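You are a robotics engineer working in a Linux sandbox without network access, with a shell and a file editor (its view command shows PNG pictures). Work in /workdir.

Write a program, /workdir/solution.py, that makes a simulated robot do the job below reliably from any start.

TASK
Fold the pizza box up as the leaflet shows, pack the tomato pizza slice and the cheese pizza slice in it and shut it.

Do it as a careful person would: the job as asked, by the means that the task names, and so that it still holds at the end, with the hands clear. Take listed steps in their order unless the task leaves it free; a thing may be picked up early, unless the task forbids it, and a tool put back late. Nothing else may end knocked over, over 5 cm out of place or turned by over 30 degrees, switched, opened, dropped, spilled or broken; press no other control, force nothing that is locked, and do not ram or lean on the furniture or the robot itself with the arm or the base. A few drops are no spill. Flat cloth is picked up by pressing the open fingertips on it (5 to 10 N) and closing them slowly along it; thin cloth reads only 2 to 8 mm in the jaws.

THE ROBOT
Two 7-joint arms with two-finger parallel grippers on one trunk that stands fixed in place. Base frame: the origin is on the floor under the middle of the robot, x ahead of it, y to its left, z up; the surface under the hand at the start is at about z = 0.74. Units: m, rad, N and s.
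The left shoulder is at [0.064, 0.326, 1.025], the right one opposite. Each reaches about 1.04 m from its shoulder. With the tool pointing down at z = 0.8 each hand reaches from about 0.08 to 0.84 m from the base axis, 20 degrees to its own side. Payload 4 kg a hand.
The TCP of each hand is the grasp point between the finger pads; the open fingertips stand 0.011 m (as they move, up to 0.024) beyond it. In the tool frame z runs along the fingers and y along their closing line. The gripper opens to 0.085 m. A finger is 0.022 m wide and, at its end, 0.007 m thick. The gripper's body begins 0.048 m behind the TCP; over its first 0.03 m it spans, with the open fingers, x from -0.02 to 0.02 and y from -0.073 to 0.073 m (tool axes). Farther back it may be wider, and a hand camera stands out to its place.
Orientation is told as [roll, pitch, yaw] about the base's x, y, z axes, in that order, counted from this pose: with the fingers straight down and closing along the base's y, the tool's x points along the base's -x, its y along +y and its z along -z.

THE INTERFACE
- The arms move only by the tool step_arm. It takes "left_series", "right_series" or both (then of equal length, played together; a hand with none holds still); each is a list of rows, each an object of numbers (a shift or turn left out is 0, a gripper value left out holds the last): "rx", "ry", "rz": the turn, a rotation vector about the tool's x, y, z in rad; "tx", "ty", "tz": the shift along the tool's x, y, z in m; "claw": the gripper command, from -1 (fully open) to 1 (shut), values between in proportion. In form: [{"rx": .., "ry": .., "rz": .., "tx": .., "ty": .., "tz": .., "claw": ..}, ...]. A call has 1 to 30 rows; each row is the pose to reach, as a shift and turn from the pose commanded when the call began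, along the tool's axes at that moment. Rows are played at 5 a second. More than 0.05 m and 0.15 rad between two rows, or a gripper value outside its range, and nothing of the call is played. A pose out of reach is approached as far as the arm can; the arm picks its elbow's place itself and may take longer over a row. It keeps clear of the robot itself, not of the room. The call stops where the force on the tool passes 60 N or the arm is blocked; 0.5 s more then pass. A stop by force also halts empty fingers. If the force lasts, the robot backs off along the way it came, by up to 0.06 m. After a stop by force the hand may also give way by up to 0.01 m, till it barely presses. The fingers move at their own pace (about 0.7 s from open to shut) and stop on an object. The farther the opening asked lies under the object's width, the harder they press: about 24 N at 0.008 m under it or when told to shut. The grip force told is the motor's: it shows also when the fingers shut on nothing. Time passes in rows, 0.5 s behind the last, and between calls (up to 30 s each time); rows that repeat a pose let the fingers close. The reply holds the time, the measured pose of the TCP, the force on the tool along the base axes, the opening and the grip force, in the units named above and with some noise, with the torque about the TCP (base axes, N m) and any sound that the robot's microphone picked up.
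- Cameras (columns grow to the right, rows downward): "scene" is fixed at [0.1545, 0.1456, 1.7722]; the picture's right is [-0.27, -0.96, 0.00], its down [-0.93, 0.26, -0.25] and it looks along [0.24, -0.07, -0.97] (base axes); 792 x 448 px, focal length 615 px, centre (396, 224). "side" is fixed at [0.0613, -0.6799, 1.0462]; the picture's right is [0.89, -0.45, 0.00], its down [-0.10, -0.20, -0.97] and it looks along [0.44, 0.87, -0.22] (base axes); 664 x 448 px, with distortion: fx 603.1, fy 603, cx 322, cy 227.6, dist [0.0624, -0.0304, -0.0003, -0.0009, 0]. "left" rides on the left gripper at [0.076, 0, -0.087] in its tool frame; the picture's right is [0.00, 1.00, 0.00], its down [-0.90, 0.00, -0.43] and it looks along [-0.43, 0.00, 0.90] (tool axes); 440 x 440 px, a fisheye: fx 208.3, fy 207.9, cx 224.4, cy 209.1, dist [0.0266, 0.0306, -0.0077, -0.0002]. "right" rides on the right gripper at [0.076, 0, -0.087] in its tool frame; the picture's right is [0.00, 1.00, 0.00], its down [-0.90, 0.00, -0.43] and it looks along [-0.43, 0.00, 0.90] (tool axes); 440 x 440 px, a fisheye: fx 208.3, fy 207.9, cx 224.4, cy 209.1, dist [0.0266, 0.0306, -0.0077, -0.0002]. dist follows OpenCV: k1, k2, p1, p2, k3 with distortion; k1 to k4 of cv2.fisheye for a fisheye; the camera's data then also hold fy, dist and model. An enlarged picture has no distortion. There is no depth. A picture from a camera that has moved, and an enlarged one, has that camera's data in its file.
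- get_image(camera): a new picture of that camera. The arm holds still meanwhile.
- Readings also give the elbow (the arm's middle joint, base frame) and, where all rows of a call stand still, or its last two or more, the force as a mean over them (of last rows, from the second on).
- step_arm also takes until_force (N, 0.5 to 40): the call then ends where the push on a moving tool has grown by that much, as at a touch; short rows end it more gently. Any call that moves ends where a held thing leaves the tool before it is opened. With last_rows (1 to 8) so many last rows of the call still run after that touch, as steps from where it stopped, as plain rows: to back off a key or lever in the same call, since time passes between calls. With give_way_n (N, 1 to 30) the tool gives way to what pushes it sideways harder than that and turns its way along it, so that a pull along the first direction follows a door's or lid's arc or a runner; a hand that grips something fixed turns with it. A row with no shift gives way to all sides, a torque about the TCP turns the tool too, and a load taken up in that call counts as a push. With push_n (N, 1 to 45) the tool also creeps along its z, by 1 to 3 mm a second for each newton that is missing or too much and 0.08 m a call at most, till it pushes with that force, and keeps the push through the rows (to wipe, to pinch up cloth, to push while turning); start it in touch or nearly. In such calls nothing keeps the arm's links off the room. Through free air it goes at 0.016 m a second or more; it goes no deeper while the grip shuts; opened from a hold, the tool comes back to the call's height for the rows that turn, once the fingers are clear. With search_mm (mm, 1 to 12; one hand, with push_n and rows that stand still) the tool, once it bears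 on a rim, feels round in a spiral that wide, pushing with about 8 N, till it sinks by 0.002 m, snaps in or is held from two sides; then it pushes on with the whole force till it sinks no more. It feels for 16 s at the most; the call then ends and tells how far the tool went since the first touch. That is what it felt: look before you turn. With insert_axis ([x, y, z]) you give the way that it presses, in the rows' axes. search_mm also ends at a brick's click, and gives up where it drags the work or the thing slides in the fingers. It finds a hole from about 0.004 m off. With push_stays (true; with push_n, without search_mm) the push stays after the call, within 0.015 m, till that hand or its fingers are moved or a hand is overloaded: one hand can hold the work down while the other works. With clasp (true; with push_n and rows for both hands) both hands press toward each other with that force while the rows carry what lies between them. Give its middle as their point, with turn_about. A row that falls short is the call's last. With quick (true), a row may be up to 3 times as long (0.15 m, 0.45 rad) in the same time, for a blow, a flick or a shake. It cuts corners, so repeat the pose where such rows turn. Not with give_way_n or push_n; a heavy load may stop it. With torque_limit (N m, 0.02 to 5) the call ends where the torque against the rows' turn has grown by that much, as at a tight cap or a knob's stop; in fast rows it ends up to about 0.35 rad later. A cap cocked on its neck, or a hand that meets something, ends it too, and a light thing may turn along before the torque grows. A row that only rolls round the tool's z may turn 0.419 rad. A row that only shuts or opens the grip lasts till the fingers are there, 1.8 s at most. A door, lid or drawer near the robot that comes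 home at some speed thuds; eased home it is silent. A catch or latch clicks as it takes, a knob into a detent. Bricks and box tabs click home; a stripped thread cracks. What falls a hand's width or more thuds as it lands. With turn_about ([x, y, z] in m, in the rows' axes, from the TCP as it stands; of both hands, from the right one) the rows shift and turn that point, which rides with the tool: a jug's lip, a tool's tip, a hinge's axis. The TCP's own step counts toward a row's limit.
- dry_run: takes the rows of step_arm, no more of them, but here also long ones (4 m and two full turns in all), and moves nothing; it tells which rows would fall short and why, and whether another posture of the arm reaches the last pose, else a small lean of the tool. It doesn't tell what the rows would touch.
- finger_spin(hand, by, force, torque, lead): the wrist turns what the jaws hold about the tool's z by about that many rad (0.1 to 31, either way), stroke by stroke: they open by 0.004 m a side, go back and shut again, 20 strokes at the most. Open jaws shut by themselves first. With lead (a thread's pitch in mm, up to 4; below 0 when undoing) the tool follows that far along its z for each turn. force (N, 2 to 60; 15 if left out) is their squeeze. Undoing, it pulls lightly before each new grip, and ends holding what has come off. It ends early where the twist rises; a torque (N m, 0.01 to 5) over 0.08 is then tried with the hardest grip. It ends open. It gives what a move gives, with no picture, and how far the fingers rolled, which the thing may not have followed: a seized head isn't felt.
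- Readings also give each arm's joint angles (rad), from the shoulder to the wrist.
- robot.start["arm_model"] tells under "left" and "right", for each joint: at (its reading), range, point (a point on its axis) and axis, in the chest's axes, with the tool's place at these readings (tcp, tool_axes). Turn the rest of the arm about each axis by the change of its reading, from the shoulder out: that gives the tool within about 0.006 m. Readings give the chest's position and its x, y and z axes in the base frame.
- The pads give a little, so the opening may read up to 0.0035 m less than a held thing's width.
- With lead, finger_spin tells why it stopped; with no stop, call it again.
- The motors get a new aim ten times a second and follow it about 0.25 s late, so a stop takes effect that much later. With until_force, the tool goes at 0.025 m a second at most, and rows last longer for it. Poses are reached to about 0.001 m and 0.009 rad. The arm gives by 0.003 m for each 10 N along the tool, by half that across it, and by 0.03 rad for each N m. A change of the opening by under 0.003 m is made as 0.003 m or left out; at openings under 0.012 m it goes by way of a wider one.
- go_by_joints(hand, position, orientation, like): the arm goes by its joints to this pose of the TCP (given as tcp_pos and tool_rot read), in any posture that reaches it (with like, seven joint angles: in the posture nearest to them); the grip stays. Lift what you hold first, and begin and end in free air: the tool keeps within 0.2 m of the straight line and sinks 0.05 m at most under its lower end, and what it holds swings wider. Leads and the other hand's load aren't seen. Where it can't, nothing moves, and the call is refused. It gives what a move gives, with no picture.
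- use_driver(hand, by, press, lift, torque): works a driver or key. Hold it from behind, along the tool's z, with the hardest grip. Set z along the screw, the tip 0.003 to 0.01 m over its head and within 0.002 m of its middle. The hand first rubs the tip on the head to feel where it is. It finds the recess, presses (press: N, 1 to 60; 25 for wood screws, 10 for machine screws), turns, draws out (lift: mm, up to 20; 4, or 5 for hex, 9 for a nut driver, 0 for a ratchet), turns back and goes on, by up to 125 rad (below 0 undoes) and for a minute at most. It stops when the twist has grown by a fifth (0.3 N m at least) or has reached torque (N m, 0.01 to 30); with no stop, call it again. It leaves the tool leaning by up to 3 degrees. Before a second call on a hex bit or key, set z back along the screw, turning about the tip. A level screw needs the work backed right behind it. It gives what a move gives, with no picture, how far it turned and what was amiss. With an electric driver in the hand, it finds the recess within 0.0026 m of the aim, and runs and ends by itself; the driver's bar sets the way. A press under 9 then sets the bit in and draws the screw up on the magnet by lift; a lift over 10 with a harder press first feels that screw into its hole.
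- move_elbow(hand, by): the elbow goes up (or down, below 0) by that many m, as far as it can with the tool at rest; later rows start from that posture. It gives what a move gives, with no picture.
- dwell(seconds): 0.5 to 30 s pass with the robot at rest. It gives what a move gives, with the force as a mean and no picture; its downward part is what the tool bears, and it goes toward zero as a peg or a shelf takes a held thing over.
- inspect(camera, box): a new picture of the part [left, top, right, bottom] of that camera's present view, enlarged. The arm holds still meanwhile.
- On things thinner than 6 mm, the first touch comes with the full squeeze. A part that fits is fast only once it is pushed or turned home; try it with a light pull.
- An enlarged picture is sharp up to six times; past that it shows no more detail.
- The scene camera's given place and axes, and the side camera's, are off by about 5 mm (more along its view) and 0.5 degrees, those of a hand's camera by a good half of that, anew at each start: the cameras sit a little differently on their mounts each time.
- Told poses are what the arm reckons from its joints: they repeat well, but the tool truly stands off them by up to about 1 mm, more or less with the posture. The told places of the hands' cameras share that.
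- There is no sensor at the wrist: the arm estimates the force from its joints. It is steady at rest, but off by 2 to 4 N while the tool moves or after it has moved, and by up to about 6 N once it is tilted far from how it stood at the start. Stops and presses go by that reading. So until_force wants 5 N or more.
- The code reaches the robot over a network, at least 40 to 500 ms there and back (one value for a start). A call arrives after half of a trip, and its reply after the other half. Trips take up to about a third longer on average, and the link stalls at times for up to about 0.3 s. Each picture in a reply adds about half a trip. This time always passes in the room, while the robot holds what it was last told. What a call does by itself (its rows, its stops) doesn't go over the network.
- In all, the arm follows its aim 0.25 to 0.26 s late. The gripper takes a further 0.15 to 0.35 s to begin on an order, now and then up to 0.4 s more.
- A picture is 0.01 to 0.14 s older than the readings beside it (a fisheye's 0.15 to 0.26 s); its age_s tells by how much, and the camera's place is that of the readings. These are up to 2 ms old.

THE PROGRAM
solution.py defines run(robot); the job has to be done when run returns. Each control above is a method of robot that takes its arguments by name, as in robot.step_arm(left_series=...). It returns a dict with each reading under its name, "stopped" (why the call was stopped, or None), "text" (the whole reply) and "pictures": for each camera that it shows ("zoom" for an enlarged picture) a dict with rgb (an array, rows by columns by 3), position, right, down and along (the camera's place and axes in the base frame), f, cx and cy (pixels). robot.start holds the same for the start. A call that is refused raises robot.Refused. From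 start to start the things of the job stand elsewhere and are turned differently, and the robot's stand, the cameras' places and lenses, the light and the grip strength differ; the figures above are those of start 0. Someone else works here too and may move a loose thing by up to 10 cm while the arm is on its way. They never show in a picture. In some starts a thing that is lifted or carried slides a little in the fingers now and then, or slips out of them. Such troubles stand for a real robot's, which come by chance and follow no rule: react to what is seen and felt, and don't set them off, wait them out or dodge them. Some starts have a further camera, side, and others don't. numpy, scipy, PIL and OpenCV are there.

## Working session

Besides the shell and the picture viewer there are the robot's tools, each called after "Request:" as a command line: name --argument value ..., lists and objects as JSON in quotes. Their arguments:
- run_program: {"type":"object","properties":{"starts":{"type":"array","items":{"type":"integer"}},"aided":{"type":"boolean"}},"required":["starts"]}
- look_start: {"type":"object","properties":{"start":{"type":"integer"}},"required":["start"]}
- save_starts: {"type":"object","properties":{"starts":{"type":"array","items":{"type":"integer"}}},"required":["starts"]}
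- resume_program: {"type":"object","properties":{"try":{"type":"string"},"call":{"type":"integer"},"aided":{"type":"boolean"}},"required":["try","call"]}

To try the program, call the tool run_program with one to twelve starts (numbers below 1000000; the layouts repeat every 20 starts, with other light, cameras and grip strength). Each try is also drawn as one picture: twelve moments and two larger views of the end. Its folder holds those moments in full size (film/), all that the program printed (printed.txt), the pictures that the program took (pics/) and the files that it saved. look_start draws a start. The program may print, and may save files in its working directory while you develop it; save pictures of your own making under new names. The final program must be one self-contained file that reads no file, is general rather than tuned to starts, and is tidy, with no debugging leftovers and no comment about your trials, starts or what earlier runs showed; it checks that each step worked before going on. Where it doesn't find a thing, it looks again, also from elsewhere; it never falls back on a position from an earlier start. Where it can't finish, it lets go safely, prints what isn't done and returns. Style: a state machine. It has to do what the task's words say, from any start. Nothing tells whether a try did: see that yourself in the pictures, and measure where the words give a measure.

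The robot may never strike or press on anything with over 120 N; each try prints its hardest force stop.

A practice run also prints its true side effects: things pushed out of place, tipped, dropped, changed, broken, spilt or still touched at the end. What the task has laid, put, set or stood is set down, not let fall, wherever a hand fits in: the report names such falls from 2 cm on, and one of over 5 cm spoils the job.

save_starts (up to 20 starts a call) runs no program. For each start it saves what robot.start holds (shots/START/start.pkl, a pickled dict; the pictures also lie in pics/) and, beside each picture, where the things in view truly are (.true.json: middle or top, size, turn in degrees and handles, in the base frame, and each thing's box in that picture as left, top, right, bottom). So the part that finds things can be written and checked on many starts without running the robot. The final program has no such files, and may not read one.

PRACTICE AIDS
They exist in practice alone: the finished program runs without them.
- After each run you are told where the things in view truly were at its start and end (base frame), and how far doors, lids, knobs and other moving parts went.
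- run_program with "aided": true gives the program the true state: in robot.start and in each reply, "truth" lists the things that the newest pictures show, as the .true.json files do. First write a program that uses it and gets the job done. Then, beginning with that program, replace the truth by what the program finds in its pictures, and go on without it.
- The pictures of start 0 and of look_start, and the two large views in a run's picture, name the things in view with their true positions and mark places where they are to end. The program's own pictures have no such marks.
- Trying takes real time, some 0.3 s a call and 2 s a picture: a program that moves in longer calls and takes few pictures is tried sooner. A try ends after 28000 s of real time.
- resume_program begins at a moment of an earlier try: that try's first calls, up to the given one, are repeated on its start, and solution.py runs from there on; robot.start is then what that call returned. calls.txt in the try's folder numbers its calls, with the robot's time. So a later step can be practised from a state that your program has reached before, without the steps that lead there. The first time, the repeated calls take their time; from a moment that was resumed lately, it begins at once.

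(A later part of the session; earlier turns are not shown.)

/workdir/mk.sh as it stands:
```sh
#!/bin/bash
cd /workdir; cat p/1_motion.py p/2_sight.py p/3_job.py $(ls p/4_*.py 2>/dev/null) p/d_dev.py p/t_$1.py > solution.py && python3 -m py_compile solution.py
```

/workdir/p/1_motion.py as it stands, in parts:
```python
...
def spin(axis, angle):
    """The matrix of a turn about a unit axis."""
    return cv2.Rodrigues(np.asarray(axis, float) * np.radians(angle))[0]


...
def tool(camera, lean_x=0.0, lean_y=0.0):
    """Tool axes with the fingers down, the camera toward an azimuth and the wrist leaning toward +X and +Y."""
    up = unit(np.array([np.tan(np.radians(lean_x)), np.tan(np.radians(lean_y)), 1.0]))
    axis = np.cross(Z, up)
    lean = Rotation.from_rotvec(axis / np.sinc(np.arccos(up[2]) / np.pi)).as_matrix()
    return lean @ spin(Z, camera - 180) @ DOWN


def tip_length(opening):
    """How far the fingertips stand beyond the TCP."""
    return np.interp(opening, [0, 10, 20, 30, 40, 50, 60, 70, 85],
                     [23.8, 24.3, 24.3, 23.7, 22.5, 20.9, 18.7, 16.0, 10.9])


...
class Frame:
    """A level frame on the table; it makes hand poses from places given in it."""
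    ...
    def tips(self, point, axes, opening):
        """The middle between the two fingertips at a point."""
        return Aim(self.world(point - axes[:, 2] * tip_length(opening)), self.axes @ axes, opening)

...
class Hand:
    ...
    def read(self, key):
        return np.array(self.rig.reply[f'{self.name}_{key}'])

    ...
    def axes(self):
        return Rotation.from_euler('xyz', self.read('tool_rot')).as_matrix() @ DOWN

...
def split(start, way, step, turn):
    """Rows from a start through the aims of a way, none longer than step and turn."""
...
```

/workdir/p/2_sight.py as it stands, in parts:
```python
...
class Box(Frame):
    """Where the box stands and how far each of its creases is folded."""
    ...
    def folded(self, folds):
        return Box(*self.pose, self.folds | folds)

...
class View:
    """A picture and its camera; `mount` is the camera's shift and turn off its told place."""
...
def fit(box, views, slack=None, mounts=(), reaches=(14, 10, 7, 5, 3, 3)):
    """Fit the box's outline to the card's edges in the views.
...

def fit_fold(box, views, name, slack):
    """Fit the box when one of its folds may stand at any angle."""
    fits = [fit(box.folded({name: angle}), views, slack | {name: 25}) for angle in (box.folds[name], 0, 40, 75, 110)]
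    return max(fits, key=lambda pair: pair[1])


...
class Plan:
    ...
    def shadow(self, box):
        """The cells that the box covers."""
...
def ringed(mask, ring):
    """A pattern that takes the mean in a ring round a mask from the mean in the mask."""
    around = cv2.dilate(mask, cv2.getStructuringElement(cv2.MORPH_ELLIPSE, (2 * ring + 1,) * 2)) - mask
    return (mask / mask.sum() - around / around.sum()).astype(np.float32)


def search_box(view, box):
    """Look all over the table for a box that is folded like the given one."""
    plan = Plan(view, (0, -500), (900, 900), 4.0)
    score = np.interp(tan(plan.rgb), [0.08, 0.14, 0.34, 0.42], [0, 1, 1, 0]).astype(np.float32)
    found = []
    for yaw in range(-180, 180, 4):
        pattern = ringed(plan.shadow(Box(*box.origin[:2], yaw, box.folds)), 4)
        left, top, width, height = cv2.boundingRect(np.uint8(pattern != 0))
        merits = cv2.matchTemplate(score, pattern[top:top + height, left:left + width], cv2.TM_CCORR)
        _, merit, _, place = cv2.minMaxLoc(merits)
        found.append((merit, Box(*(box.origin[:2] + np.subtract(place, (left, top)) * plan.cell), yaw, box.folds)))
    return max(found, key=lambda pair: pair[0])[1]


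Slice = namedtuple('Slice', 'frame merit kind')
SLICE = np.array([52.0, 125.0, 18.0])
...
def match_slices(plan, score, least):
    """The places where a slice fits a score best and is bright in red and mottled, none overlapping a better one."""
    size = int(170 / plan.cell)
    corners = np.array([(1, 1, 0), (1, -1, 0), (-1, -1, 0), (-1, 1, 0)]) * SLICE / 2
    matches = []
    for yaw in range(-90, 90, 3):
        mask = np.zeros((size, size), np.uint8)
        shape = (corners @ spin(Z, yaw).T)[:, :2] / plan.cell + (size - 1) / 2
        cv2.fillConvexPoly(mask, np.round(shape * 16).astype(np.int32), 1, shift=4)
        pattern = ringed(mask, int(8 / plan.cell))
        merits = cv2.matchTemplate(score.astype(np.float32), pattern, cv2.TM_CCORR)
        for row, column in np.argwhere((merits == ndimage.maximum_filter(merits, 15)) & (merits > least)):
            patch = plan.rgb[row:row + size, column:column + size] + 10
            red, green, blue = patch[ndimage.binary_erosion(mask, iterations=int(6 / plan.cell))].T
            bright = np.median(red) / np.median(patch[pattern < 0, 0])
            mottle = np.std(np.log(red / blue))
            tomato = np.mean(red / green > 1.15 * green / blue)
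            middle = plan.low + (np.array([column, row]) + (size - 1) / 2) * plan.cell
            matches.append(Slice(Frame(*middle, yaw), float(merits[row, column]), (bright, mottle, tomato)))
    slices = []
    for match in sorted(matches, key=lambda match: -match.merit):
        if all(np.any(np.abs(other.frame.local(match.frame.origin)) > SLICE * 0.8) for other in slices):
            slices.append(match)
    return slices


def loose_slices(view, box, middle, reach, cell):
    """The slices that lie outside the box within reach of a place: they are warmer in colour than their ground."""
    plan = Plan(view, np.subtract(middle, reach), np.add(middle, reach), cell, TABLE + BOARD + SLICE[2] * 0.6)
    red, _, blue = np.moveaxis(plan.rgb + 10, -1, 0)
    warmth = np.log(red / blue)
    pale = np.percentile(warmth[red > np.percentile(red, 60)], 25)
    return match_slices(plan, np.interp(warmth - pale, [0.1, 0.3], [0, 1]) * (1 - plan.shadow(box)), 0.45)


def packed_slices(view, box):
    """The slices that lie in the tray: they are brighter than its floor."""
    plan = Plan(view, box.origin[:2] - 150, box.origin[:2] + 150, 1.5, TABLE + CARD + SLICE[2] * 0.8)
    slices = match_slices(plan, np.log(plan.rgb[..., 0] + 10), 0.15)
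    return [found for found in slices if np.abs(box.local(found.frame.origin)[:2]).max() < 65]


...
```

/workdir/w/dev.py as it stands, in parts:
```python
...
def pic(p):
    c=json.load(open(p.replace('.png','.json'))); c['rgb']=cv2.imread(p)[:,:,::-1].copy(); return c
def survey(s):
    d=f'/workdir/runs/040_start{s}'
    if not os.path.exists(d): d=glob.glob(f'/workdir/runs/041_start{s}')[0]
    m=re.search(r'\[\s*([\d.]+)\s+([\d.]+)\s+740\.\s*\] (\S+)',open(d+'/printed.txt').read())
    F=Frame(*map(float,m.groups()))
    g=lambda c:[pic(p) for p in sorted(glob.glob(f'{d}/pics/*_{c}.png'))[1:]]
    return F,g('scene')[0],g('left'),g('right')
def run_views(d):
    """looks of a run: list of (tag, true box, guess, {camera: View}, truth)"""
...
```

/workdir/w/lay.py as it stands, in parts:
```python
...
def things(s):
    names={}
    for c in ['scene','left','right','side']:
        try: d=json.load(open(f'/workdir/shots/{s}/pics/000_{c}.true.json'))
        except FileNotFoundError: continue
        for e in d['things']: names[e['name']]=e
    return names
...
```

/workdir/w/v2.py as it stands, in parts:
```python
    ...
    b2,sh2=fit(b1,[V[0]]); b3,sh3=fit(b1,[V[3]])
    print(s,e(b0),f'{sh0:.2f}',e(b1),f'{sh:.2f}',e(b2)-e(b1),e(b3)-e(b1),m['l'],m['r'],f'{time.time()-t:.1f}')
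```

View /workdir/start0/pics/000_scene.png

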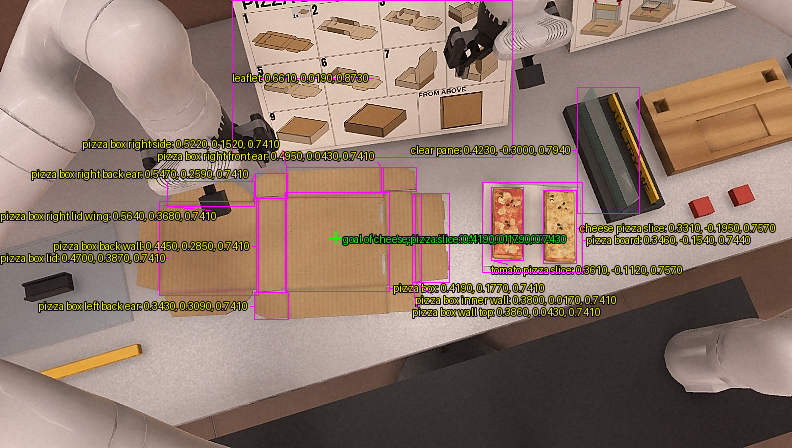

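```bash
cd /workdir; sed -n 80,200p w/lib.py; grep -n "def tip_pose" -A8 w/*.py | head -40; grep -n "def lid_axes" -A3 w/st.py; cat runs/039_start1/printed.txt | cut -c1-220
```

```text
        for h, x in rows.items():
            ser = []
            for p, R, c in x:
                t = h.R.T @ (p - h.p); r = rv(h.R.T @ R)
                ser.append(dict(zip(('tx', 'ty', 'tz', 'rx', 'ry', 'rz', 'claw'), map(float, (*t, *r, c)))))
            args[h.name + '_series'] = ser
        stopped = s.take(s.robot.step_arm(**args, **opts))['stopped']
        if stopped:
            for h in (s.L, s.Rr): h.sync()
        else:
            for h, x in rows.items(): h.p, h.R, h.claw = x[-1]
            for h in rows:
                if np.linalg.norm(rv(h.R.T @ h.rot)) > 0.12 or np.linalg.norm(h.p - h.pos) > 0.035: raise RuntimeError('short: ' + s.r['text'])
        return stopped
    def play(s, ways, v=0.04, w=0.13, hold=0, **opts):
        rows = {h: densify(h.p, h.R, h.claw, way, v, w) for h, way in ways.items()}
        idle = {h: (h.p, h.R, h.claw) for h in (s.L, s.Rr) if h not in ways}
        n = max(len(x) for x in rows.values()) + hold
        for h in rows: rows[h] += [rows[h][-1]] * (n - len(rows[h]))
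        i = 0
        while i < n:
            stopped = s.send({h: x[i:i + 30] for h, x in rows.items()}, **opts)
            if not stopped:
                i += 30; continue
            print('   STOP', stopped)
            for h, aim in idle.items():
                if np.linalg.norm(aim[0] - h.p) > 0.002: s.send({h: densify(h.p, h.R, h.claw, [aim], 0.006, w)})
            if 'left the tool' not in stopped: return stopped
            i = min(n - 1, i + int(re.search(r'row (\d+)', stopped).group(1)) - 1)
            lead = {h: densify(h.p, h.R, h.claw, [x[i]], v, w)[:-1] for h, x in rows.items()}
            k = max(len(x) for x in lead.values())
            rows = {h: lead[h] + [x[i]] * (k - len(lead[h])) + x[i:] for h, x in rows.items()}
            n, i = n - i + k, 0
        return None
    def go(s, h, *way, **k): return s.play({h: way}, **k)
    def joints(s, h, p, R, like=None):
        a = dict(hand=h.name, position=[float(x) for x in p], orientation=[float(x) for x in Rot.from_matrix(R @ DOWN).as_euler('xyz')])
        if like is not None: a['like'] = [float(x) for x in like]
        r = s.take(s.robot.go_by_joints(**a)); h.p, h.R = np.array(p), R
        return r
    # ---- dev only
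    def dry(s, h, *way):
        ser = []
        for x in way:
            t = h.R.T @ (x[0] - h.p); r = rv(h.R.T @ x[1])
            ser.append(dict(zip(('tx', 'ty', 'tz', 'rx', 'ry', 'rz'), map(float, (*t, *r)))))
        r = s.robot.dry_run(**{h.name + '_series': ser}); print('   DRY', r['text'][:300])
    def log(s, tag, *hs):
        print(f'[{s.r["time"]:.0f}s] {tag}', s.r.get('stopped') or '')
        for h in hs:
            print(f'   {h.name[0]} tip', np.round(s.F.tip(h), 1), 'err', np.round((h.pos - h.p) @ s.F.R * 1000, 1), f'{np.linalg.norm(rv(h.R.T@h.rot)):.3f}', 'F', np.round(h.force @ s.F.R, 1), f'op {h.opening*1000:.1f} q', np.round(h.q, 1))
    def truth(s, cams=('scene',), show=True):
        T = {}
        for c in cams:
            r = s.robot.get_image(camera=c); s.cams.update(r['pictures'])
            for e in r.get('truth', []): T[e['name']] = e
        if show:
            b = T.get('pizza box')
            print('   TRUTH', (b['centre'], b['yaw'], b['tilt']) if b else None, ' '.join(f"{''.join(x[0] for x in n[10:].split())}={e['now']:.0f}" for n, e in sorted(T.items()) if 'now' in e and n.startswith('pizza box') and abs(e['now']) > 0.5))
        return T
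    def zoom(s, cam, P, size):
        c = s.cams[cam]
        d = s.F.w(P) - c['position']; z = d @ c['along']
        u, v = c['f'] * (d @ c['right']) / z + c['cx'], c['f'] * (d @ c['down']) / z + c['cy']
        a = c['f'] * size / 1000 / z / 2; H, W = c['rgb'].shape[:2]
        return s.robot.inspect(camera=cam, box=[int(max(0, u - a)), int(max(0, v - a * H / W)), int(min(W, u + a)), int(min(H, v + a * H / W))])

TIP = 24.0
class Frame:
    """box frame in mm, z = 0 on the table"""
    def __init__(s, x, y, yaw, z=0.74):
        s.o = np.array([x, y, z]); s.R = rz(yaw); s.yaw = yaw
    def w(s, P): return s.o + s.R @ np.array(P, float) / 1000
    def b(s, p): return (np.array(p) - s.o) @ s.R * 1000
    def tip(s, h): return s.b(h.pos + h.rot[:, 2] * TIP / 1000)
    def pose(s, P, R, *claw):
        Rw = s.R @ R
        return (s.w(P) - Rw[:, 2] * TIP / 1000, Rw, *claw)

def tool(yaw=0, lx=0, ly=0):
    """fingers down; the wrist leans toward +X by lx and toward +Y by ly degrees"""
    n = np.array([np.tan(D(lx)), np.tan(D(ly)), 1]); n /= np.linalg.norm(n)
    a = np.cross([0, 0, 1], n); k = np.linalg.norm(a)
    return (rm(a / k * np.arcsin(k)) if k > 1e-9 else np.eye(3)) @ rz(yaw) @ DOWN

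def claw(w): return float(np.clip(1 - 2 * w / 85.0, -1, 1))
def reach(w):
    """how far the fingertips stand beyond the TCP at this opening (mm)"""
    return float(np.interp(w, [0, 10, 20, 30, 40, 50, 60, 70, 85], [23.8, 24.3, 24.3, 23.7, 22.5, 20.9, 18.7, 16.0, 10.9]))

Z = np.array([0, 0, 1.0]); X = np.array([1.0, 0, 0]); Y = np.array([0, 1.0, 0])
def cs(a): return np.cos(D(a))
def sn(a): return np.sin(D(a))
def ori(cam, lx=0, ly=0): return tool(cam - 180, lx, ly)
def edge_pose(F, P, R, w, u):
    """inner tip edge of the finger on side u at P"""
    y = R[:, 1] * np.sign(R[:, 1] @ u)
    return F.pose(np.array(P, float) - y * w / 2 + R[:, 2] * (24 - reach(w)), R, claw(w))
def start_frame(robot):
    T = {e['name']: e for e in robot.start['truth']}
    c = np.array(T['pizza box']['centre']); yaw = T['pizza box']['yaw']
    return Frame(c[0], c[1], yaw)
def flip(b):
    L, R = b.L, b.Rr
    b.play({L: [(L.p + Z * (1.1 - L.p[2]), L.R, 1)], R: [(R.p + Z * (1.1 - R.p[2]), R.R, 1)]})
    b.joints(L, [0.42, 0.36, 1.08], ori(90), [-0.7, 0.6, -1.3, 1.6, -2.5, -1.4, 1.0])
    b.joints(R, [0.42, -0.2, 1.08], ori(-90), [-0.3, 0.6, -1.2, 1.5, -2.5, -1.4, 0.6])
def tip_pose(F, P, R, w):
    """the middle between the two fingertips at P"""
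    return F.pose(np.array(P, float) + R[:, 2] * (24 - reach(w)), R, claw(w))
def reframe(b, cams=('side',)):
    T = b.truth(cams)
    if 'pizza box' not in T: T = b.truth(('scene', 'left', 'right'))
    c = np.array(T['pizza box']['centre']); b.F = Frame(c[0], c[1], T['pizza box']['yaw'])
    return b.F
w/lib.py:187:def tip_pose(F, P, R, w):
w/lib.py-188-    """the middle between the two fingertips at P"""
w/lib.py-189-    return F.pose(np.array(P, float) + R[:, 2] * (24 - reach(w)), R, claw(w))
w/lib.py-190-def reframe(b, cams=('side',)):
w/lib.py-191-    T = b.truth(cams)
w/lib.py-192-    if 'pizza box' not in T: T = b.truth(('scene', 'left', 'right'))
w/lib.py-193-    c = np.array(T['pizza box']['centre']); b.F = Frame(c[0], c[1], T['pizza box']['yaw'])
w/lib.py-194-    return b.F
95:def lid_axes(e): return np.array([0, cs(e), sn(e)]), np.array([0, -sn(e), cs(e)])
96-def fold_wing(b, h, sx, e0, top=110, psi=12):
97-    F = b.F; x = X * sx
98-    def R_(e, t):
   TRUTH ([0.41, 0.117, 0.741], 0.0, 0) bw=30 fw=89 iw=89 lbe=87 llw=103 ls=89 l=-1 lf=63 rbe=86 rfe=90 rs=89 wt=90
[556s] hold 
   r tip [  0.3 -75.1  56. ] err [ 0.3  0.6 12.2] 0.014 F [ 0.8 -5.3 26.1] op 41.2 q [-0.3  1.1 -1.1  2.1 -1.8 -0.2 -0. ]
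   TRUTH ([0.41, 0.117, 0.741], 0.0, 0) bw=30 fw=91 iw=89 lbe=87 ls=89 l=-1 lf=63 rbe=86 rfe=91 rs=89 wt=90
[565s] upright 
   l tip [ -0.   98.1 184.2] err [-0.1  0.2 -0.1] 0.005 F [-1.6  0.5 -1.8] op 40.0 q [-1.   0.7 -1.4  2.  -2.7 -0.9  1. ]
   TRUTH ([0.41, 0.118, 0.741], 0.0, 0) bw=85 fw=91 iw=89 llw=103 ls=89 l=7 lf=63 rfe=91 rlw=102 rs=89 wt=90
[568s] 130 
   l tip [  0.8   0.4 156.1] err [ 0.7 -0.3 -0.7] 0.004 F [-3.   2.1  0.3] op 40.0 q [-0.3  0.6 -1.1  1.9 -2.6 -1.   0.5]
   TRUTH ([0.41, 0.118, 0.741], 0.0, 0) bw=90 fw=91 iw=89 llw=103 ls=89 l=42 lf=63 rfe=91 rlw=102 rs=89 wt=90
[571s] 142 
   l tip [ 0.5 54.1 78.4] err [0.5 0.2 0.3] 0.003 F [-1.3 -0.6  1.2] op 40.0 q [-0.2  0.7 -0.9  2.  -2.4 -0.8  0.4]
   TRUTH ([0.41, 0.118, 0.741], 0.0, 0) bw=90 fw=91 iw=89 lbe=90 llw=103 l=56 lf=62 rbe=90 rfe=91 rlw=102 rs=89 wt=90
   STOP stopped in row 3 (right hand): the held thing left the tool; the commanded pose is now the measured one
[576s] tuck height 
   l tip [-0.5 43.6 67.2] err [-0.5 -0.2  0.4] 0.003 F [-0.7  1.4  2.3] op 40.0 q [-0.1  0.7 -0.9  2.  -2.4 -0.8  0.4]
   TRUTH ([0.41, 0.114, 0.741], 0.0, 0) bw=90 fw=89 iw=89 lbe=90 llw=103 ls=89 l=70 lf=62 rbe=90 rfe=90 rlw=102 wt=90
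[578s] tuck -112 
   r tip [  -0.3 -108.7   61.2] err [-0.3  0.5 -0.2] 0.002 F [ 1.7  1.3 -0.5] op 40.0 q [-0.1  1.  -1.2  1.9 -2.1 -0.8  0. ]
   TRUTH ([0.41, 0.114, 0.741], 0.0, 0) bw=90 fw=89 iw=89 lbe=90 llw=103 ls=89 l=70 lf=62 rbe=90 rfe=90 rlw=102 wt=90
[580s] tuck -100 
   r tip [  0.  -97.8  57. ] err [ 0.  -0.6 -0.4] 0.003 F [ 1.8  0.3 -1.4] op 40.0 q [-0.   1.  -1.1  1.8 -2.1 -0.8  0. ]
   TRUTH ([0.41, 0.114, 0.741], 0.0, 0) bw=90 fw=89 iw=89 lbe=90 llw=103 ls=89 l=69 lf=80 rbe=90 rfe=90 rlw=102 wt=90
[582s] tuck -90 
   r tip [ -0.3 -87.1  52.9] err [-0.3  0.1 -0.5] 0.003 F [ 1.5  0.5 -0.9] op 40.0 q [ 0.   1.  -1.1  1.8 -2.1 -0.8  0. ]
   TRUTH ([0.41, 0.114, 0.741], 0.0, 0) bw=90 fw=89 iw=89 lbe=90 llw=103 ls=89 l=68 lf=96 rbe=90 rfe=90 rlw=102 wt=90
[583s] tuck -80 
   r tip [ -0.1 -78.   52.5] err [-0.1 -0.7  0.1] 0.004 F [ 0.1 -2.5 -0.2] op 40.0 q [ 0.   1.  -1.1  1.8 -2.1 -0.8  0. ]
   TRUTH ([0.41, 0.114, 0.741], 0.0, 0) bw=90 fw=89 iw=89 lbe=90 llw=103 ls=89 l=68 lf=109 rbe=90 rfe=90 rlw=102 wt=90
[586s] down 164 
   l tip [-0.3 42.9 65.9] err [-0.3  1.3  2.9] 0.004 F [-2.4  4.7  7.2] op 40.4 q [-0.1  0.7 -0.9  2.  -2.4 -0.8  0.4]
   TRUTH ([0.41, 0.114, 0.741], 0.0, 0) bw=90 fw=89 iw=89 lbe=90 llw=103 ls=89 l=71 lf=115 rbe=90 rfe=90 rlw=102 wt=90
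[588s] down 169 
   l tip [-0.1 41.9 62.6] err [-0.1  2.3  3.7] 0.006 F [-1.9  7.4  8.7] op 40.4 q [-0.1  0.7 -0.9  2.  -2.4 -0.8  0.4]
   TRUTH ([0.41, 0.114, 0.741], 0.0, 0) bw=90 fw=89 iw=89 lbe=90 llw=103 l=75 lf=119 rbe=90 rfe=90 rlw=102 rs=89 wt=90
[590s] down 174 
   l tip [ 0.2 41.5 62.2] err [0.2 3.5 7.4] 0.006 F [-3.1 10.8 17.1] op 40.8 q [-0.1  0.7 -0.9  2.  -2.4 -0.8  0.4]
   TRUTH ([0.41, 0.113, 0.741], 0.0, 0) bw=91 fw=89 iw=89 lbe=90 llw=103 l=75 lf=120 rbe=90 rfe=90 rlw=102 rs=89 wt=90
[592s] away 
   r tip [  -0.3 -121.9   59.6] err [-0.3  0.3  0.2] 0.002 F [1.1 1.7 0. ] op 40.0 q [-0.1  1.  -1.2  1.9 -2.1 -0.8  0.1]
   TRUTH ([0.41, 0.113, 0.741], 0.0, 0) bw=90 fw=89 iw=89 lbe=90 llw=103 ls=89 l=83 lf=95 rbe=90 rfe=90 rlw=102 wt=90
[594s] down 
   l tip [ 0.  36.2 48. ] err [0.  0.1 1. ] 0.004 F [-1.5  0.8  2.6] op 40.0 q [-0.1  0.7 -0.8  2.  -2.4 -0.8  0.4]
   TRUTH ([0.41, 0.113, 0.741], 0.0, 0) bw=90 fw=89 iw=89 lbe=90 llw=103 l=91 lf=89 rbe=90 rfe=90 rlw=102 rs=89 wt=90
[596s] free 
   l tip [ -0.7  37.5 109.8] err [-0.7 -0.5 -0.2] 0.002 F [-1.1  0.1  0.2] op 40.0 q [-0.2  0.6 -1.   1.9 -2.5 -0.9  0.5]
   TRUTH ([0.41, 0.113, 0.741], 0.0, 0) bw=87 fw=89 iw=89 lbe=89 llw=103 l=91 lf=88 rbe=89 rfe=90 rlw=102 wt=90
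[602s] pressed 
   l tip [  0.6 -50.2  47.4] err [ 0.6 -0.2  1.4] 0.002 F [-1.8 -1.1 -0.3] op 40.0 q [ 0.1  0.8 -0.8  1.8 -2.4 -0.9  0.2]
   TRUTH ([0.41, 0.113, 0.741], 0.0, 0) bw=88 fw=89 iw=89 llw=103 ls=89 l=94 lf=86 rbe=89 rfe=90 rlw=102 rs=89 wt=90
[620s] free 
   l tip [  0.  -49.5 131.2] err [0.  0.5 1.2] 0.002 F [-2.  -0.1 -1.9] op 40.0 q [ 0.   0.7 -1.   1.7 -2.5 -1.1  0.4]
   TRUTH ([0.41, 0.113, 0.741], 0.0, 0) bw=88 fw=89 iw=89 llw=103 ls=89 l=94 lf=86 rfe=90 rlw=102 rs=89 wt=90
[651s] later 
   l tip [ -0.1 -49.5 130.9] err [-0.1  0.5  0.9] 0.002 F [-2.  -0.3 -1.8] op 40.0 q [ 0.   0.7 -1.   1.7 -2.5 -1.1  0.4]
   TRUTH ([0.41, 0.113, 0.741], 0.0, 0) bw=88 fw=89 iw=89 llw=103 ls=89 l=94 lf=86 rfe=90 rlw=102 rs=89 wt=90
```

```bash
cd /workdir; cat runs/038_start1/printed.txt | cut -c1-260; python3 w/lay.py
```

```text
   TRUTH ([0.41, 0.117, 0.741], 0.0, 0) fw=89 iw=89 lbe=87 llw=103 ls=90 l=-1 lf=63 rfe=90 rlw=102 rs=90 wt=90
   TRUTH ([0.41, 0.117, 0.741], 0.0, 0) bw=29 fw=89 iw=89 lbe=87 llw=103 ls=90 l=-1 lf=63 rfe=90 rlw=102 wt=90
60 0.0604 0.1
56 0.0564 0.1
53 0.0532 0.0
50 0.0504 0.5
47 0.0472 1.9
   TRUTH ([0.41, 0.117, 0.741], 0.0, 0) fw=89 iw=89 llw=103 l=-1 lf=63 rfe=90 rs=90 wt=90
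47 0.0472 2.1 [1.6 1.4 0.4] {'name': 'cheese pizza slice', 'centre': [0.512, -0.103, 0.845], 'size': [0.052, 0.125, 0.018], 'yaw': 1.0, 'tilt': 0, 'foot_top_z': [0.836, 0.854]}
   TRUTH ([0.41, 0.117, 0.741], 0.0, 0) bw=29 fw=89 iw=89 lbe=87 ls=90 l=-1 lf=63 rbe=86 rfe=90 rlw=102 rs=90 wt=90
{'name': 'cheese pizza slice', 'centre': [0.446, 0.12, 0.846], 'size': [0.052, 0.125, 0.018], 'yaw': 0.0, 'tilt': 0, 'foot_top_z': [0.836, 0.855]}
[522s] down 
   r tip [37.6  2.2  5.8] err [0.4 0.2 3.4] 0.009 F [ 0.9 -1.4  6.3] op 47.2 q [ 0.4  1.2 -1.   1.3 -2.1 -1.2  0.1]
   TRUTH ([0.41, 0.118, 0.742], 0.0, 1) bw=29 fw=89 iw=89 lbe=87 ls=90 l=-1 lf=63 rbe=86 rfe=90 rlw=102 rs=90 wt=90
{'name': 'cheese pizza slice', 'centre': [0.448, 0.12, 0.755], 'size': [0.052, 0.125, 0.018], 'yaw': 0.0, 'tilt': 0, 'foot_top_z': [0.745, 0.764]}
[523s] open 
   r tip [37.   2.6  3.5] err [-0.3  0.6  3.4] 0.012 F [1.2 0.7 5.6] op 58.0 q [ 0.4  1.2 -1.   1.3 -2.1 -1.2  0.1]
   TRUTH ([0.414, 0.117, 0.741], 0.0, 0) bw=30 fw=89 iw=89 lbe=87 ls=90 l=-1 lf=63 rbe=86 rfe=90 rlw=102 rs=89 wt=90
{'name': 'cheese pizza slice', 'centre': [0.449, 0.12, 0.752], 'size': [0.052, 0.125, 0.018], 'yaw': 0.0, 'tilt': 0, 'foot_top_z': [0.743, 0.761]}
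60 0.06 0.0
56 0.056 0.0
53 0.0528 0.0
50 0.0504 0.8
47 0.0468 2.4
   TRUTH ([0.414, 0.117, 0.741], 0.0, 0) fw=89 iw=89 llw=103 l=-1 lf=63 rfe=90 rlw=102 wt=90
47 0.0468 1.8 [ 1.1 -0.3 -1. ] {'name': 'tomato pizza slice', 'centre': [0.424, -0.103, 0.845], 'size': [0.052, 0.125, 0.018], 'yaw': 1.0, 'tilt': 0, 'foot_top_z': [0.836, 0.854]}
   TRUTH ([0.414, 0.117, 0.741], 0.0, 0) bw=30 fw=89 iw=89 lbe=87 llw=103 ls=90 l=-1 lf=63 rbe=86 rfe=90 rs=89 wt=90
{'name': 'tomato pizza slice', 'centre': [0.373, 0.119, 0.847], 'size': [0.052, 0.125, 0.018], 'yaw': 0.0, 'tilt': 0, 'foot_top_z': [0.838, 0.856]}
[547s] down 
   r tip [-36.9   1.9   7.9] err [ 0.1 -0.1  5.5] 0.006 F [0.6 1.1 8.9] op 47.2 q [ 0.5  1.1 -1.   1.4 -2.1 -1.1 -0.1]
   TRUTH ([0.414, 0.117, 0.741], 0.0, 0) bw=30 fw=89 iw=89 lbe=87 llw=103 ls=90 l=-1 lf=63 rbe=86 rfe=90 rs=89 wt=90
{'name': 'tomato pizza slice', 'centre': [0.373, 0.119, 0.757], 'size': [0.052, 0.125, 0.018], 'yaw': 0.0, 'tilt': 0, 'foot_top_z': [0.748, 0.766]}
[549s] open 
   r tip [-35.5   1.6   5.3] err [ 1.7 -0.4  5.2] 0.007 F [3.8 0.  8. ] op 58.0 q [ 0.5  1.1 -1.   1.4 -2.1 -1.1 -0.1]
   TRUTH ([0.41, 0.117, 0.741], 0.0, 0) bw=30 fw=89 iw=89 lbe=87 llw=103 ls=89 l=-1 lf=63 rbe=86 rfe=90 rs=89 wt=90
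{'name': 'tomato pizza slice', 'centre': [0.371, 0.119, 0.752], 'size': [0.052, 0.125, 0.018], 'yaw': 0.0, 'tilt': 0, 'foot_top_z': [0.743, 0.761]}
0 0.419 0.177 -13.7 nb [0.32 0.32] nw [0.35 0.43] board [   7 -339] -6 maxY -246.0 leaf ([272, -96], -84) {}
1 0.409 0.178   0.0 nb [0.28 0.29] nw [0.28 0.41] board [  60 -281] -89 maxY -205.0 leaf ([374, -22], -104) {}
2 0.502 0.111 -19.2 nb [0.42 0.26] nw [0.45 0.37] board [  49 -312] -63 maxY -206.0 leaf None {}
3 0.425 0.212  29.0 nb [0.26 0.25] nw [0.2  0.35] board [-200 -233] 65 maxY -129.0 leaf None {}
4 0.462 0.139  27.0 nb [0.3  0.18] nw [0.24 0.28] board [-131 -264] -45 maxY -151.0 leaf ([292, -97], -122) {}
5 0.351 0.188   0.5 nb [0.22 0.3 ] nw [0.22 0.42] board [ 212 -277] -80 maxY -188.0 leaf ([388, 98], -96) {}
6 0.330 0.156  -1.1 nb [0.2  0.27] nw [0.2  0.39] board [ 209 -271] 89 maxY -195.0 leaf ([411, 71], -95) {}
7 0.386 0.113  19.0 nb [0.23 0.18] nw [0.19 0.29] board [  10 -338] -85 maxY -256.0 leaf None {}
8 0.469 0.232   5.1 nb [0.33 0.34] nw [0.32 0.45] board [ -94 -323] 64 maxY -218.0 leaf None {}
9 0.411 0.184  -1.0 nb [0.29 0.3 ] nw [0.29 0.42] board [  70 -340] 68 maxY -239.0 leaf ([304, -140], -87) {}
10 0.438 0.165  -4.0 nb [0.32 0.29] nw [0.32 0.4 ] board [  -3 -323] -87 maxY -244.0 leaf None {}
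11 0.353 0.119  11.0 nb [0.21 0.21] nw [0.18 0.32] board [ 117 -283] 7 maxY -189.0 leaf ([382, 77], -82) {}
12 0.457 0.142  26.0 nb [0.29 0.19] nw [0.24 0.29] board [-121 -280] 51 maxY -168.0 leaf ([326, -77], -120) {}
13 0.428 0.220  26.7 nb [0.26 0.27] nw [0.21 0.37] board [ -30 -283] -89 maxY -206.0 leaf None {}
14 0.450 0.116  -5.6 nb [0.33 0.24] nw [0.34 0.36] board [  54 -311] 75 maxY -216.0 leaf None {}
15 0.502 0.209  23.1 nb [0.34 0.26] nw [0.29 0.37] board [-140 -290] 61 maxY -183.0 leaf None {}
16 0.444 0.233 -10.6 nb [0.34 0.37] nw [0.36 0.48] board [  32 -333] -87 maxY -254.0 leaf None {}
17 0.329 0.156 -10.0 nb [0.22 0.29] nw [0.24 0.41] board [ 172 -298] -85 maxY -216.0 leaf ([344, 182], -61) {}
18 0.385 0.191  -5.2 nb [0.27 0.32] nw [0.28 0.43] board [ 168 -280] -9 maxY -185.0 leaf None {}
19 0.346 0.168 -15.0 nb [0.25 0.31] nw [0.28 0.42] board [ 152 -283] -65 maxY -179.0 leaf None {}
```

```bash
cd /workdir/w; cat > v10.py <<'E'
from dev import *
import lay
def hull(aim):
    w = aim.opening / 2; L = tip_length(aim.opening); k = 45 + 28 * aim.opening / 85
    return [((-11, -w - 12.5, L - 37), (11, w + 12.5, L)), ((-20, -k, -48), (20, k, L - 37)), ((-38, -38, -200), (38, 38, -48)), ((38, -20, -107), (96, 20, -70))]
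def pts(a):
    return np.vstack([np.stack(np.meshgrid(*[np.linspace(l, h, int((h - l) / 6) + 2) for l, h in zip(lo, hi)]), -1).reshape(-1, 3) for lo,hi in hull(a)])@a.axes.T+a.point
print({k:v for k,v in lay.things(0).items() if 'pizza box' not in k})
for s in range(20):
    n=lay.things(s); out=[]
    for k in ('tomato','cheese'):
        e=n[k+' pizza slice']; c=np.array(e['centre'])*1000; yaw=e['yaw']
        az=(yaw+90+200)%180-200
        for cam in (az,az+180):
            P=pts(Frame(c[0],c[1],0).tips(np.array((0,0,15.)),tool(cam),70)); best=(999,'')
            for name,o in n.items():
                if 'pizza' in name or 'size' not in o or 'centre' not in o: continue
                L=(P-np.array(o['centre'])*1000)@spin(Z,o.get('yaw',0))
                best=min(best,(round(np.linalg.norm(np.maximum(np.abs(L)-np.array(o['size'])*500,0),axis=1).min()),name))
            out.append((round(cam),)+best)
        out.append(c[:2].round().tolist())
    print(s,out)
E
python3 v10.py
```

```text
{'tomato pizza slice': {'name': 'tomato pizza slice', 'centre': [0.361, -0.112, 0.757], 'size': [0.052, 0.125, 0.018], 'yaw': -110.0, 'tilt': 0, 'foot_top_z': [0.748, 0.766], 'box': [277, 331, 391, 367]}, 'cheese pizza slice': {'name': 'cheese pizza slice', 'centre': [0.331, -0.195, 0.757], 'size': [0.052, 0.125, 0.018], 'yaw': -110.0, 'tilt': 0, 'foot_top_z': [0.748, 0.766], 'box': [281, 364, 412, 409]}, 'leaflet': {'name': 'leaflet', 'centre': [0.661, 0.019, 0.873], 'size': [0.42, 0.193, 0.265], 'yaw': -98.0, 'tilt': 0, 'foot_top_z': [0.74, 1.005], 'box': [357, 110, 623, 355]}, 'clear pane': {'name': 'clear pane', 'centre': [0.423, -0.3, 0.794], 'size': [0.202, 0.004, 0.1], 'yaw': 0.0, 'tilt': 0, 'foot_top_z': [0.744, 0.844], 'box': [395, 304, 582, 439]}, 'pizza board': {'name':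 'pizza board', 'centre': [0.346, -0.154, 0.744], 'size': [0.15, 0.17, 0.008], 'yaw': 160.0, 'tilt': 0, 'foot_top_z': [0.74, 0.748], 'box': [265, 339, 429, 427]}}
0 [(-200, 115, 'clear pane'), (-20, 84, 'leaflet'), [361.0, -112.0], (-200, 32, 'clear pane'), (-20, 32, 'clear pane'), [331.0, -195.0]]
1 [(-89, 48, 'clear pane'), (91, 103, 'pane holder'), [425.0, -104.0], (-89, 49, 'clear pane'), (91, 82, 'leaflet'), [513.0, -103.0]]
2 [(-82, 47, 'clear pane'), (98, 102, 'pane holder'), [402.0, -206.0], (-82, 56, 'clear pane'), (98, 108, 'pane holder'), [489.0, -194.0]]
3 [(-86, 66, 'clear pane'), (94, 118, 'pane holder'), [407.0, -85.0], (-86, 67, 'clear pane'), (94, 116, 'pane holder'), [320.0, -92.0]]
4 [(-198, 29, 'clear pane'), (-18, 29, 'clear pane'), [452.0, -198.0], (-198, 113, 'clear pane'), (-18, 113, 'clear pane'), [478.0, -114.0]]
5 [(-79, 79, 'clear pane'), (101, 70, 'leaflet'), [609.0, -78.0], (-79, 55, 'clear pane'), (101, 106, 'pane holder'), [523.0, -95.0]]
6 [(-92, 83, 'clear pane'), (88, 119, 'leaflet'), [490.0, -118.0], (-92, 88, 'clear pane'), (88, 50, 'leaflet'), [578.0, -120.0]]
7 [(-66, 79, 'clear pane'), (114, 103, 'pane holder'), [545.0, -185.0], (-66, 31, 'clear pane'), (114, 69, 'pane holder'), [465.0, -221.0]]
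8 [(-111, 73, 'clear pane'), (69, 109, 'pane holder'), [363.0, -82.0], (-111, 38, 'clear pane'), (69, 79, 'pane holder'), [445.0, -113.0]]
9 [(-113, 62, 'clear pane'), (67, 99, 'pane holder'), [434.0, -140.0], (-113, 28, 'clear pane'), (67, 39, 'leaflet'), [515.0, -174.0]]
10 [(-91, 45, 'clear pane'), (89, 101, 'pane holder'), [369.0, -157.0], (-91, 44, 'clear pane'), (89, 100, 'pane holder'), [457.0, -158.0]]
11 [(-162, 42, 'pane holder'), (18, 42, 'pane holder'), [536.0, -178.0], (-162, 118, 'pane holder'), (18, 118, 'pane holder'), [509.0, -94.0]]
12 [(-103, 47, 'clear pane'), (77, 96, 'pane holder'), [428.0, -153.0], (-103, 28, 'clear pane'), (77, 78, 'pane holder'), [514.0, -172.0]]
13 [(-62, 81, 'clear pane'), (118, 109, 'pane holder'), [566.0, -25.0], (-62, 38, 'clear pane'), (118, 70, 'pane holder'), [489.0, -66.0]]
14 [(-111, 36, 'clear pane'), (69, 85, 'clear pane'), [514.0, -215.0], (-111, 68, 'clear pane'), (69, 108, 'pane holder'), [432.0, -183.0]]
15 [(-96, 41, 'clear pane'), (84, 97, 'clear pane'), [443.0, -109.0], (-96, 32, 'clear pane'), (84, 88, 'clear pane'), [530.0, -118.0]]
16 [(-98, 44, 'clear pane'), (82, 98, 'pane holder'), [458.0, -106.0], (-98, 56, 'clear pane'), (82, 108, 'pane holder'), [371.0, -94.0]]
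17 [(-95, 37, 'clear pane'), (85, 93, 'clear pane'), [403.0, -164.0], (-95, 30, 'clear pane'), (85, 86, 'clear pane'), [491.0, -171.0]]
18 [(-194, 31, 'clear pane'), (-14, 31, 'clear pane'), [517.0, -146.0], (-194, 117, 'clear pane'), (-14, 117, 'clear pane'), [537.0, -60.0]]
19 [(-80, 47, 'clear pane'), (100, 100, 'pane holder'), [377.0, -153.0], (-80, 63, 'clear pane'), (100, 113, 'pane holder'), [464.0, -137.0]]
```

```bash
cd /workdir/w; cat v8.py; python3 v8.py /workdir/runs/041_start4 2>&1 | cut -c1-250; cat ../runs/041_start4/calls.txt | wc -l; sed -n 1,12p ../runs/041_start4/calls.txt | cut -c1-200
```

```text
from dev import *
import time
for L in run_views(sys.argv[1]):
    tag=L['tag']; V=list(L['views'].values()); t=L['true']; g=L['guess']; t0=time.time()
    if tag in('survey','drag'): continue
    slack={n:(25 if 'ear' in n else 5) for n in NAMES[1:] if g.folds[n] or ('ear' in n and g.folds[n.split()[0]+' side'])}
    if g.folds['back wall']: slack['lid']=3
    name={'front':'front wall','back':'back wall'}.get(tag,tag)
    b,sh=fit_fold(g,V,name,slack) if name in NAMES else fit(g,V,slack)
    print(tag,b.pose-t.pose,f'{sh:.2f}',' '.join(f'{n}={t.folds[n]:.0f}{b.folds[n]-t.folds[n]:+.0f}' for n in NAMES[1:] if abs(b.folds[n]-t.folds[n])>1.5 or n==name),f'{time.time()-t0:.1f}s')
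    if g.folds['near side'] and not g.folds['front wall']:
        print('    ',[(n,t.folds[n],*np.round(ear_angle(V,b,n),2).tolist()) for n in NAMES if 'ear' in n.split()])
far side [0.   0.18 0.48] 0.92 far side=92+1 near wing=0+2 0.6s
near side [-0.5  -0.11  0.52] 0.92 near side=90+1 0.7s
front ears [0.03 0.51 0.19] 0.94 far front ear=88+7 near front ear=85+8 0.1s
back ears [-0.36  0.16 -0.07] 0.94 far front ear=88+6 far back ear=87+2 near front ear=85+8 near back ear=87+2 0.1s
     [('far front ear', 88.0, 88.0, 0.55), ('far back ear', 86.8, 86.0, 0.44), ('near front ear', 85.3, 84.0, 0.55), ('near back ear', 86.9, 92.0, 0.26)]
front [-0.36  0.36  0.04] 0.94 front wall=89-0 wall top=88+2 far front ear=90-3 far back ear=87+3 near front ear=90-4 near back ear=87+3 0.7s
back [ 0.07 -0.02  0.09] 0.84 wall top=86+3 inner wall=94-2 back wall=34+1 far back ear=87+7 near back ear=86+3 0.7s
far wing [-0.4   1.12  0.04] 0.86 far back ear=87+4 far wing=96+1 near back ear=86+8 0.7s
near wing [0.09 0.96 0.43] 0.84 far back ear=87+7 near back ear=86+6 near wing=8-1 0.7s
flap [-0.8   1.29  0.29] 0.82 flap=65+5 far back ear=87+5 near back ear=86+4 0.7s
239
1 1.7 s step_arm
2 12.0 s go_by_joints
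3 22.4 s go_by_joints
4 22.4 s get_image
5 26.4 s step_arm
6 26.4 s get_image
7 26.5 s get_image
8 29.7 s step_arm
9 29.8 s get_image
10 29.9 s get_image
11 33.0 s step_arm
12 33.1 s get_image
```

```bash
cd /workdir; python3 - <<'E'
import re
s=open('p/2_sight.py').read()
s=s.replace('''    for yaw in range(-180, 180, 4):
        pattern = ringed(plan.shadow''','''    for yaw in range(-60, 61, 4):
        pattern = ringed(plan.shadow''')
s=s.replace('''def fit_fold(box, views, name, slack):
    """Fit the box when one of its folds may stand at any angle."""
    fits = [fit(box.folded({name: angle}), views, slack | {name: 25}) for angle in (box.folds[name], 0, 40, 75, 110)]
    return max(fits, key=lambda pair: pair[1])
''','''def measure(box, views, guesses=()):
    """Fit the box as it is thought to be folded and as in each guess; gives the fit that suits the views best."""
    slack = {name: 25 if 'ear' in name.split() else 5 for name, angle in box.folds.items() if angle}
    slack |= {name: 25 for guess in guesses for name in guess}
    return max((fit(box.folded(guess), views, slack) for guess in ({}, *guesses)), key=lambda pair: pair[1])
''')
s=s.replace("Slice = namedtuple('Slice', 'frame merit kind')","Slice = namedtuple('Slice', 'frame merit redness')")
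s=s.replace('''            bright = np.median(red) / np.median(patch[pattern < 0, 0])
            mottle = np.std(np.log(red / blue))
            tomato = np.mean(red / green > 1.15 * green / blue)
            middle = plan.low + (np.array([column, row]) + (size - 1) / 2) * plan.cell
            matches.append(Slice(Frame(*middle, yaw), float(merits[row, column]), (bright, mottle, tomato)))
''','''            if np.median(red) > 0.88 * np.median(patch[pattern < 0, 0]) and np.std(np.log(red / blue)) > 0.04:
                middle = plan.low + (np.array([column, row]) + (size - 1) / 2) * plan.cell
                redness = np.mean(np.log(red * blue / green ** 2))
                matches.append(Slice(Frame(*middle, yaw), merits[row, column], redness))
''')
s=s.replace("    for yaw in range(-90, 90, 3):","    for yaw in range(-110, 70, 3):")
s=s.replace("[0, 1]) * (1 - plan.shadow(box)), 0.45)","[0, 1]) * (1 - plan.shadow(box)), 0.6)")
s=s.replace("np.log(plan.rgb[..., 0] + 10), 0.15)","np.log(plan.rgb[..., 0] + 10), 0.3)")
open('p/2_sight.py','w').write(s)
E
cat > w/v9.py <<'E'
from dev import *
import time,lay
def rep(sl,n):
    out=[]
    for x in sl[:5]:
        d=[(np.linalg.norm(x.frame.origin[:2]-np.array(n[k+' pizza slice']['centre'][:2])*1000),k[0]) for k in('tomato','cheese')]
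        out.append(f"{min(d)[1] if min(d)[0]<25 else 'X'} {min(d)[0]:.0f}mm {x.merit:.2f} {x.redness:.2f}")
    return ' | '.join(out)
for s in range(12):
    F,sc,Ls,Rs=survey(s); n=lay.things(s); b=Box(*F.origin[:2],F.yaw); t=time.time()
    print(s,'S',rep(loose_slices(View(sc,np.zeros(9)),b,(450,-50),400,3.0),n), '   W',rep(loose_slices(View(Rs[2],np.zeros(9)),b,(450,-150),300,2.0),n),f'{time.time()-t:.1f}')
f=sorted(glob.glob('/workdir/runs/038_start1/pics/*right.png'))
b=Box(410,117,0)
for x in (f[-1],f[-5]): print([(round(s.redness,2),round(s.merit,2)) for s in packed_slices(View(pic(x),np.zeros(9)),b)])
for L in run_views('/workdir/runs/041_start4')[-2:]: print([(s.redness,round(s.merit,2)) for s in packed_slices(L['views']['right'],L['true'])])
E
cd w; python3 v9.py
```

```text
0 S t 3mm 0.93 0.11 | c 3mm 0.91 -0.19    W t 4mm 0.84 0.04 | c 7mm 0.65 -0.28 | X 227mm 0.64 -0.13 0.4
1 S c 7mm 0.80 -0.28 | t 8mm 0.79 0.04    W t 5mm 0.86 0.04 | c 6mm 0.80 -0.29 0.4
2 S c 4mm 0.88 -0.37 | t 4mm 0.87 -0.14    W c 1mm 0.89 -0.25 | t 2mm 0.82 0.04 0.3
3 S t 8mm 0.89 0.08 | c 9mm 0.88 -0.18    W t 3mm 0.88 0.08 | c 2mm 0.84 -0.28 0.3
4 S t 9mm 0.93 0.16 | c 8mm 0.91 -0.12    W c 2mm 0.89 -0.16 | t 4mm 0.70 0.14 0.4
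5 S c 4mm 0.91 -0.21 | t 5mm 0.90 0.04 | X 440mm 0.72 0.07    W c 3mm 0.82 -0.29 0.4
6 S t 1mm 0.90 0.07 | c 2mm 0.87 -0.26    W t 3mm 0.85 0.05 | c 4mm 0.67 -0.25 0.3
7 S c 4mm 0.92 -0.17 | t 4mm 0.91 0.11    W c 3mm 0.87 -0.22 | t 3mm 0.85 0.06 0.4
8 S t 7mm 0.89 0.08 | c 9mm 0.88 -0.21    W c 7mm 0.83 -0.24 | t 5mm 0.83 0.07 0.4
9 S t 17mm 0.85 -0.04 | c 17mm 0.80 -0.25    W t 4mm 0.90 0.03 | c 7mm 0.78 -0.28 0.3
10 S t 13mm 0.87 0.12 | c 11mm 0.86 -0.17    W c 4mm 0.88 -0.22 | t 3mm 0.86 0.08 0.4
11 S c 9mm 0.93 -0.25 | t 9mm 0.90 0.08    W c 4mm 0.89 -0.25 | t 4mm 0.67 0.06 0.4
[(np.float32(0.08), np.float32(0.69)), (np.float32(-0.26), np.float32(0.51))]
[(np.float32(-0.25), np.float32(0.44))]
[]
[]
```

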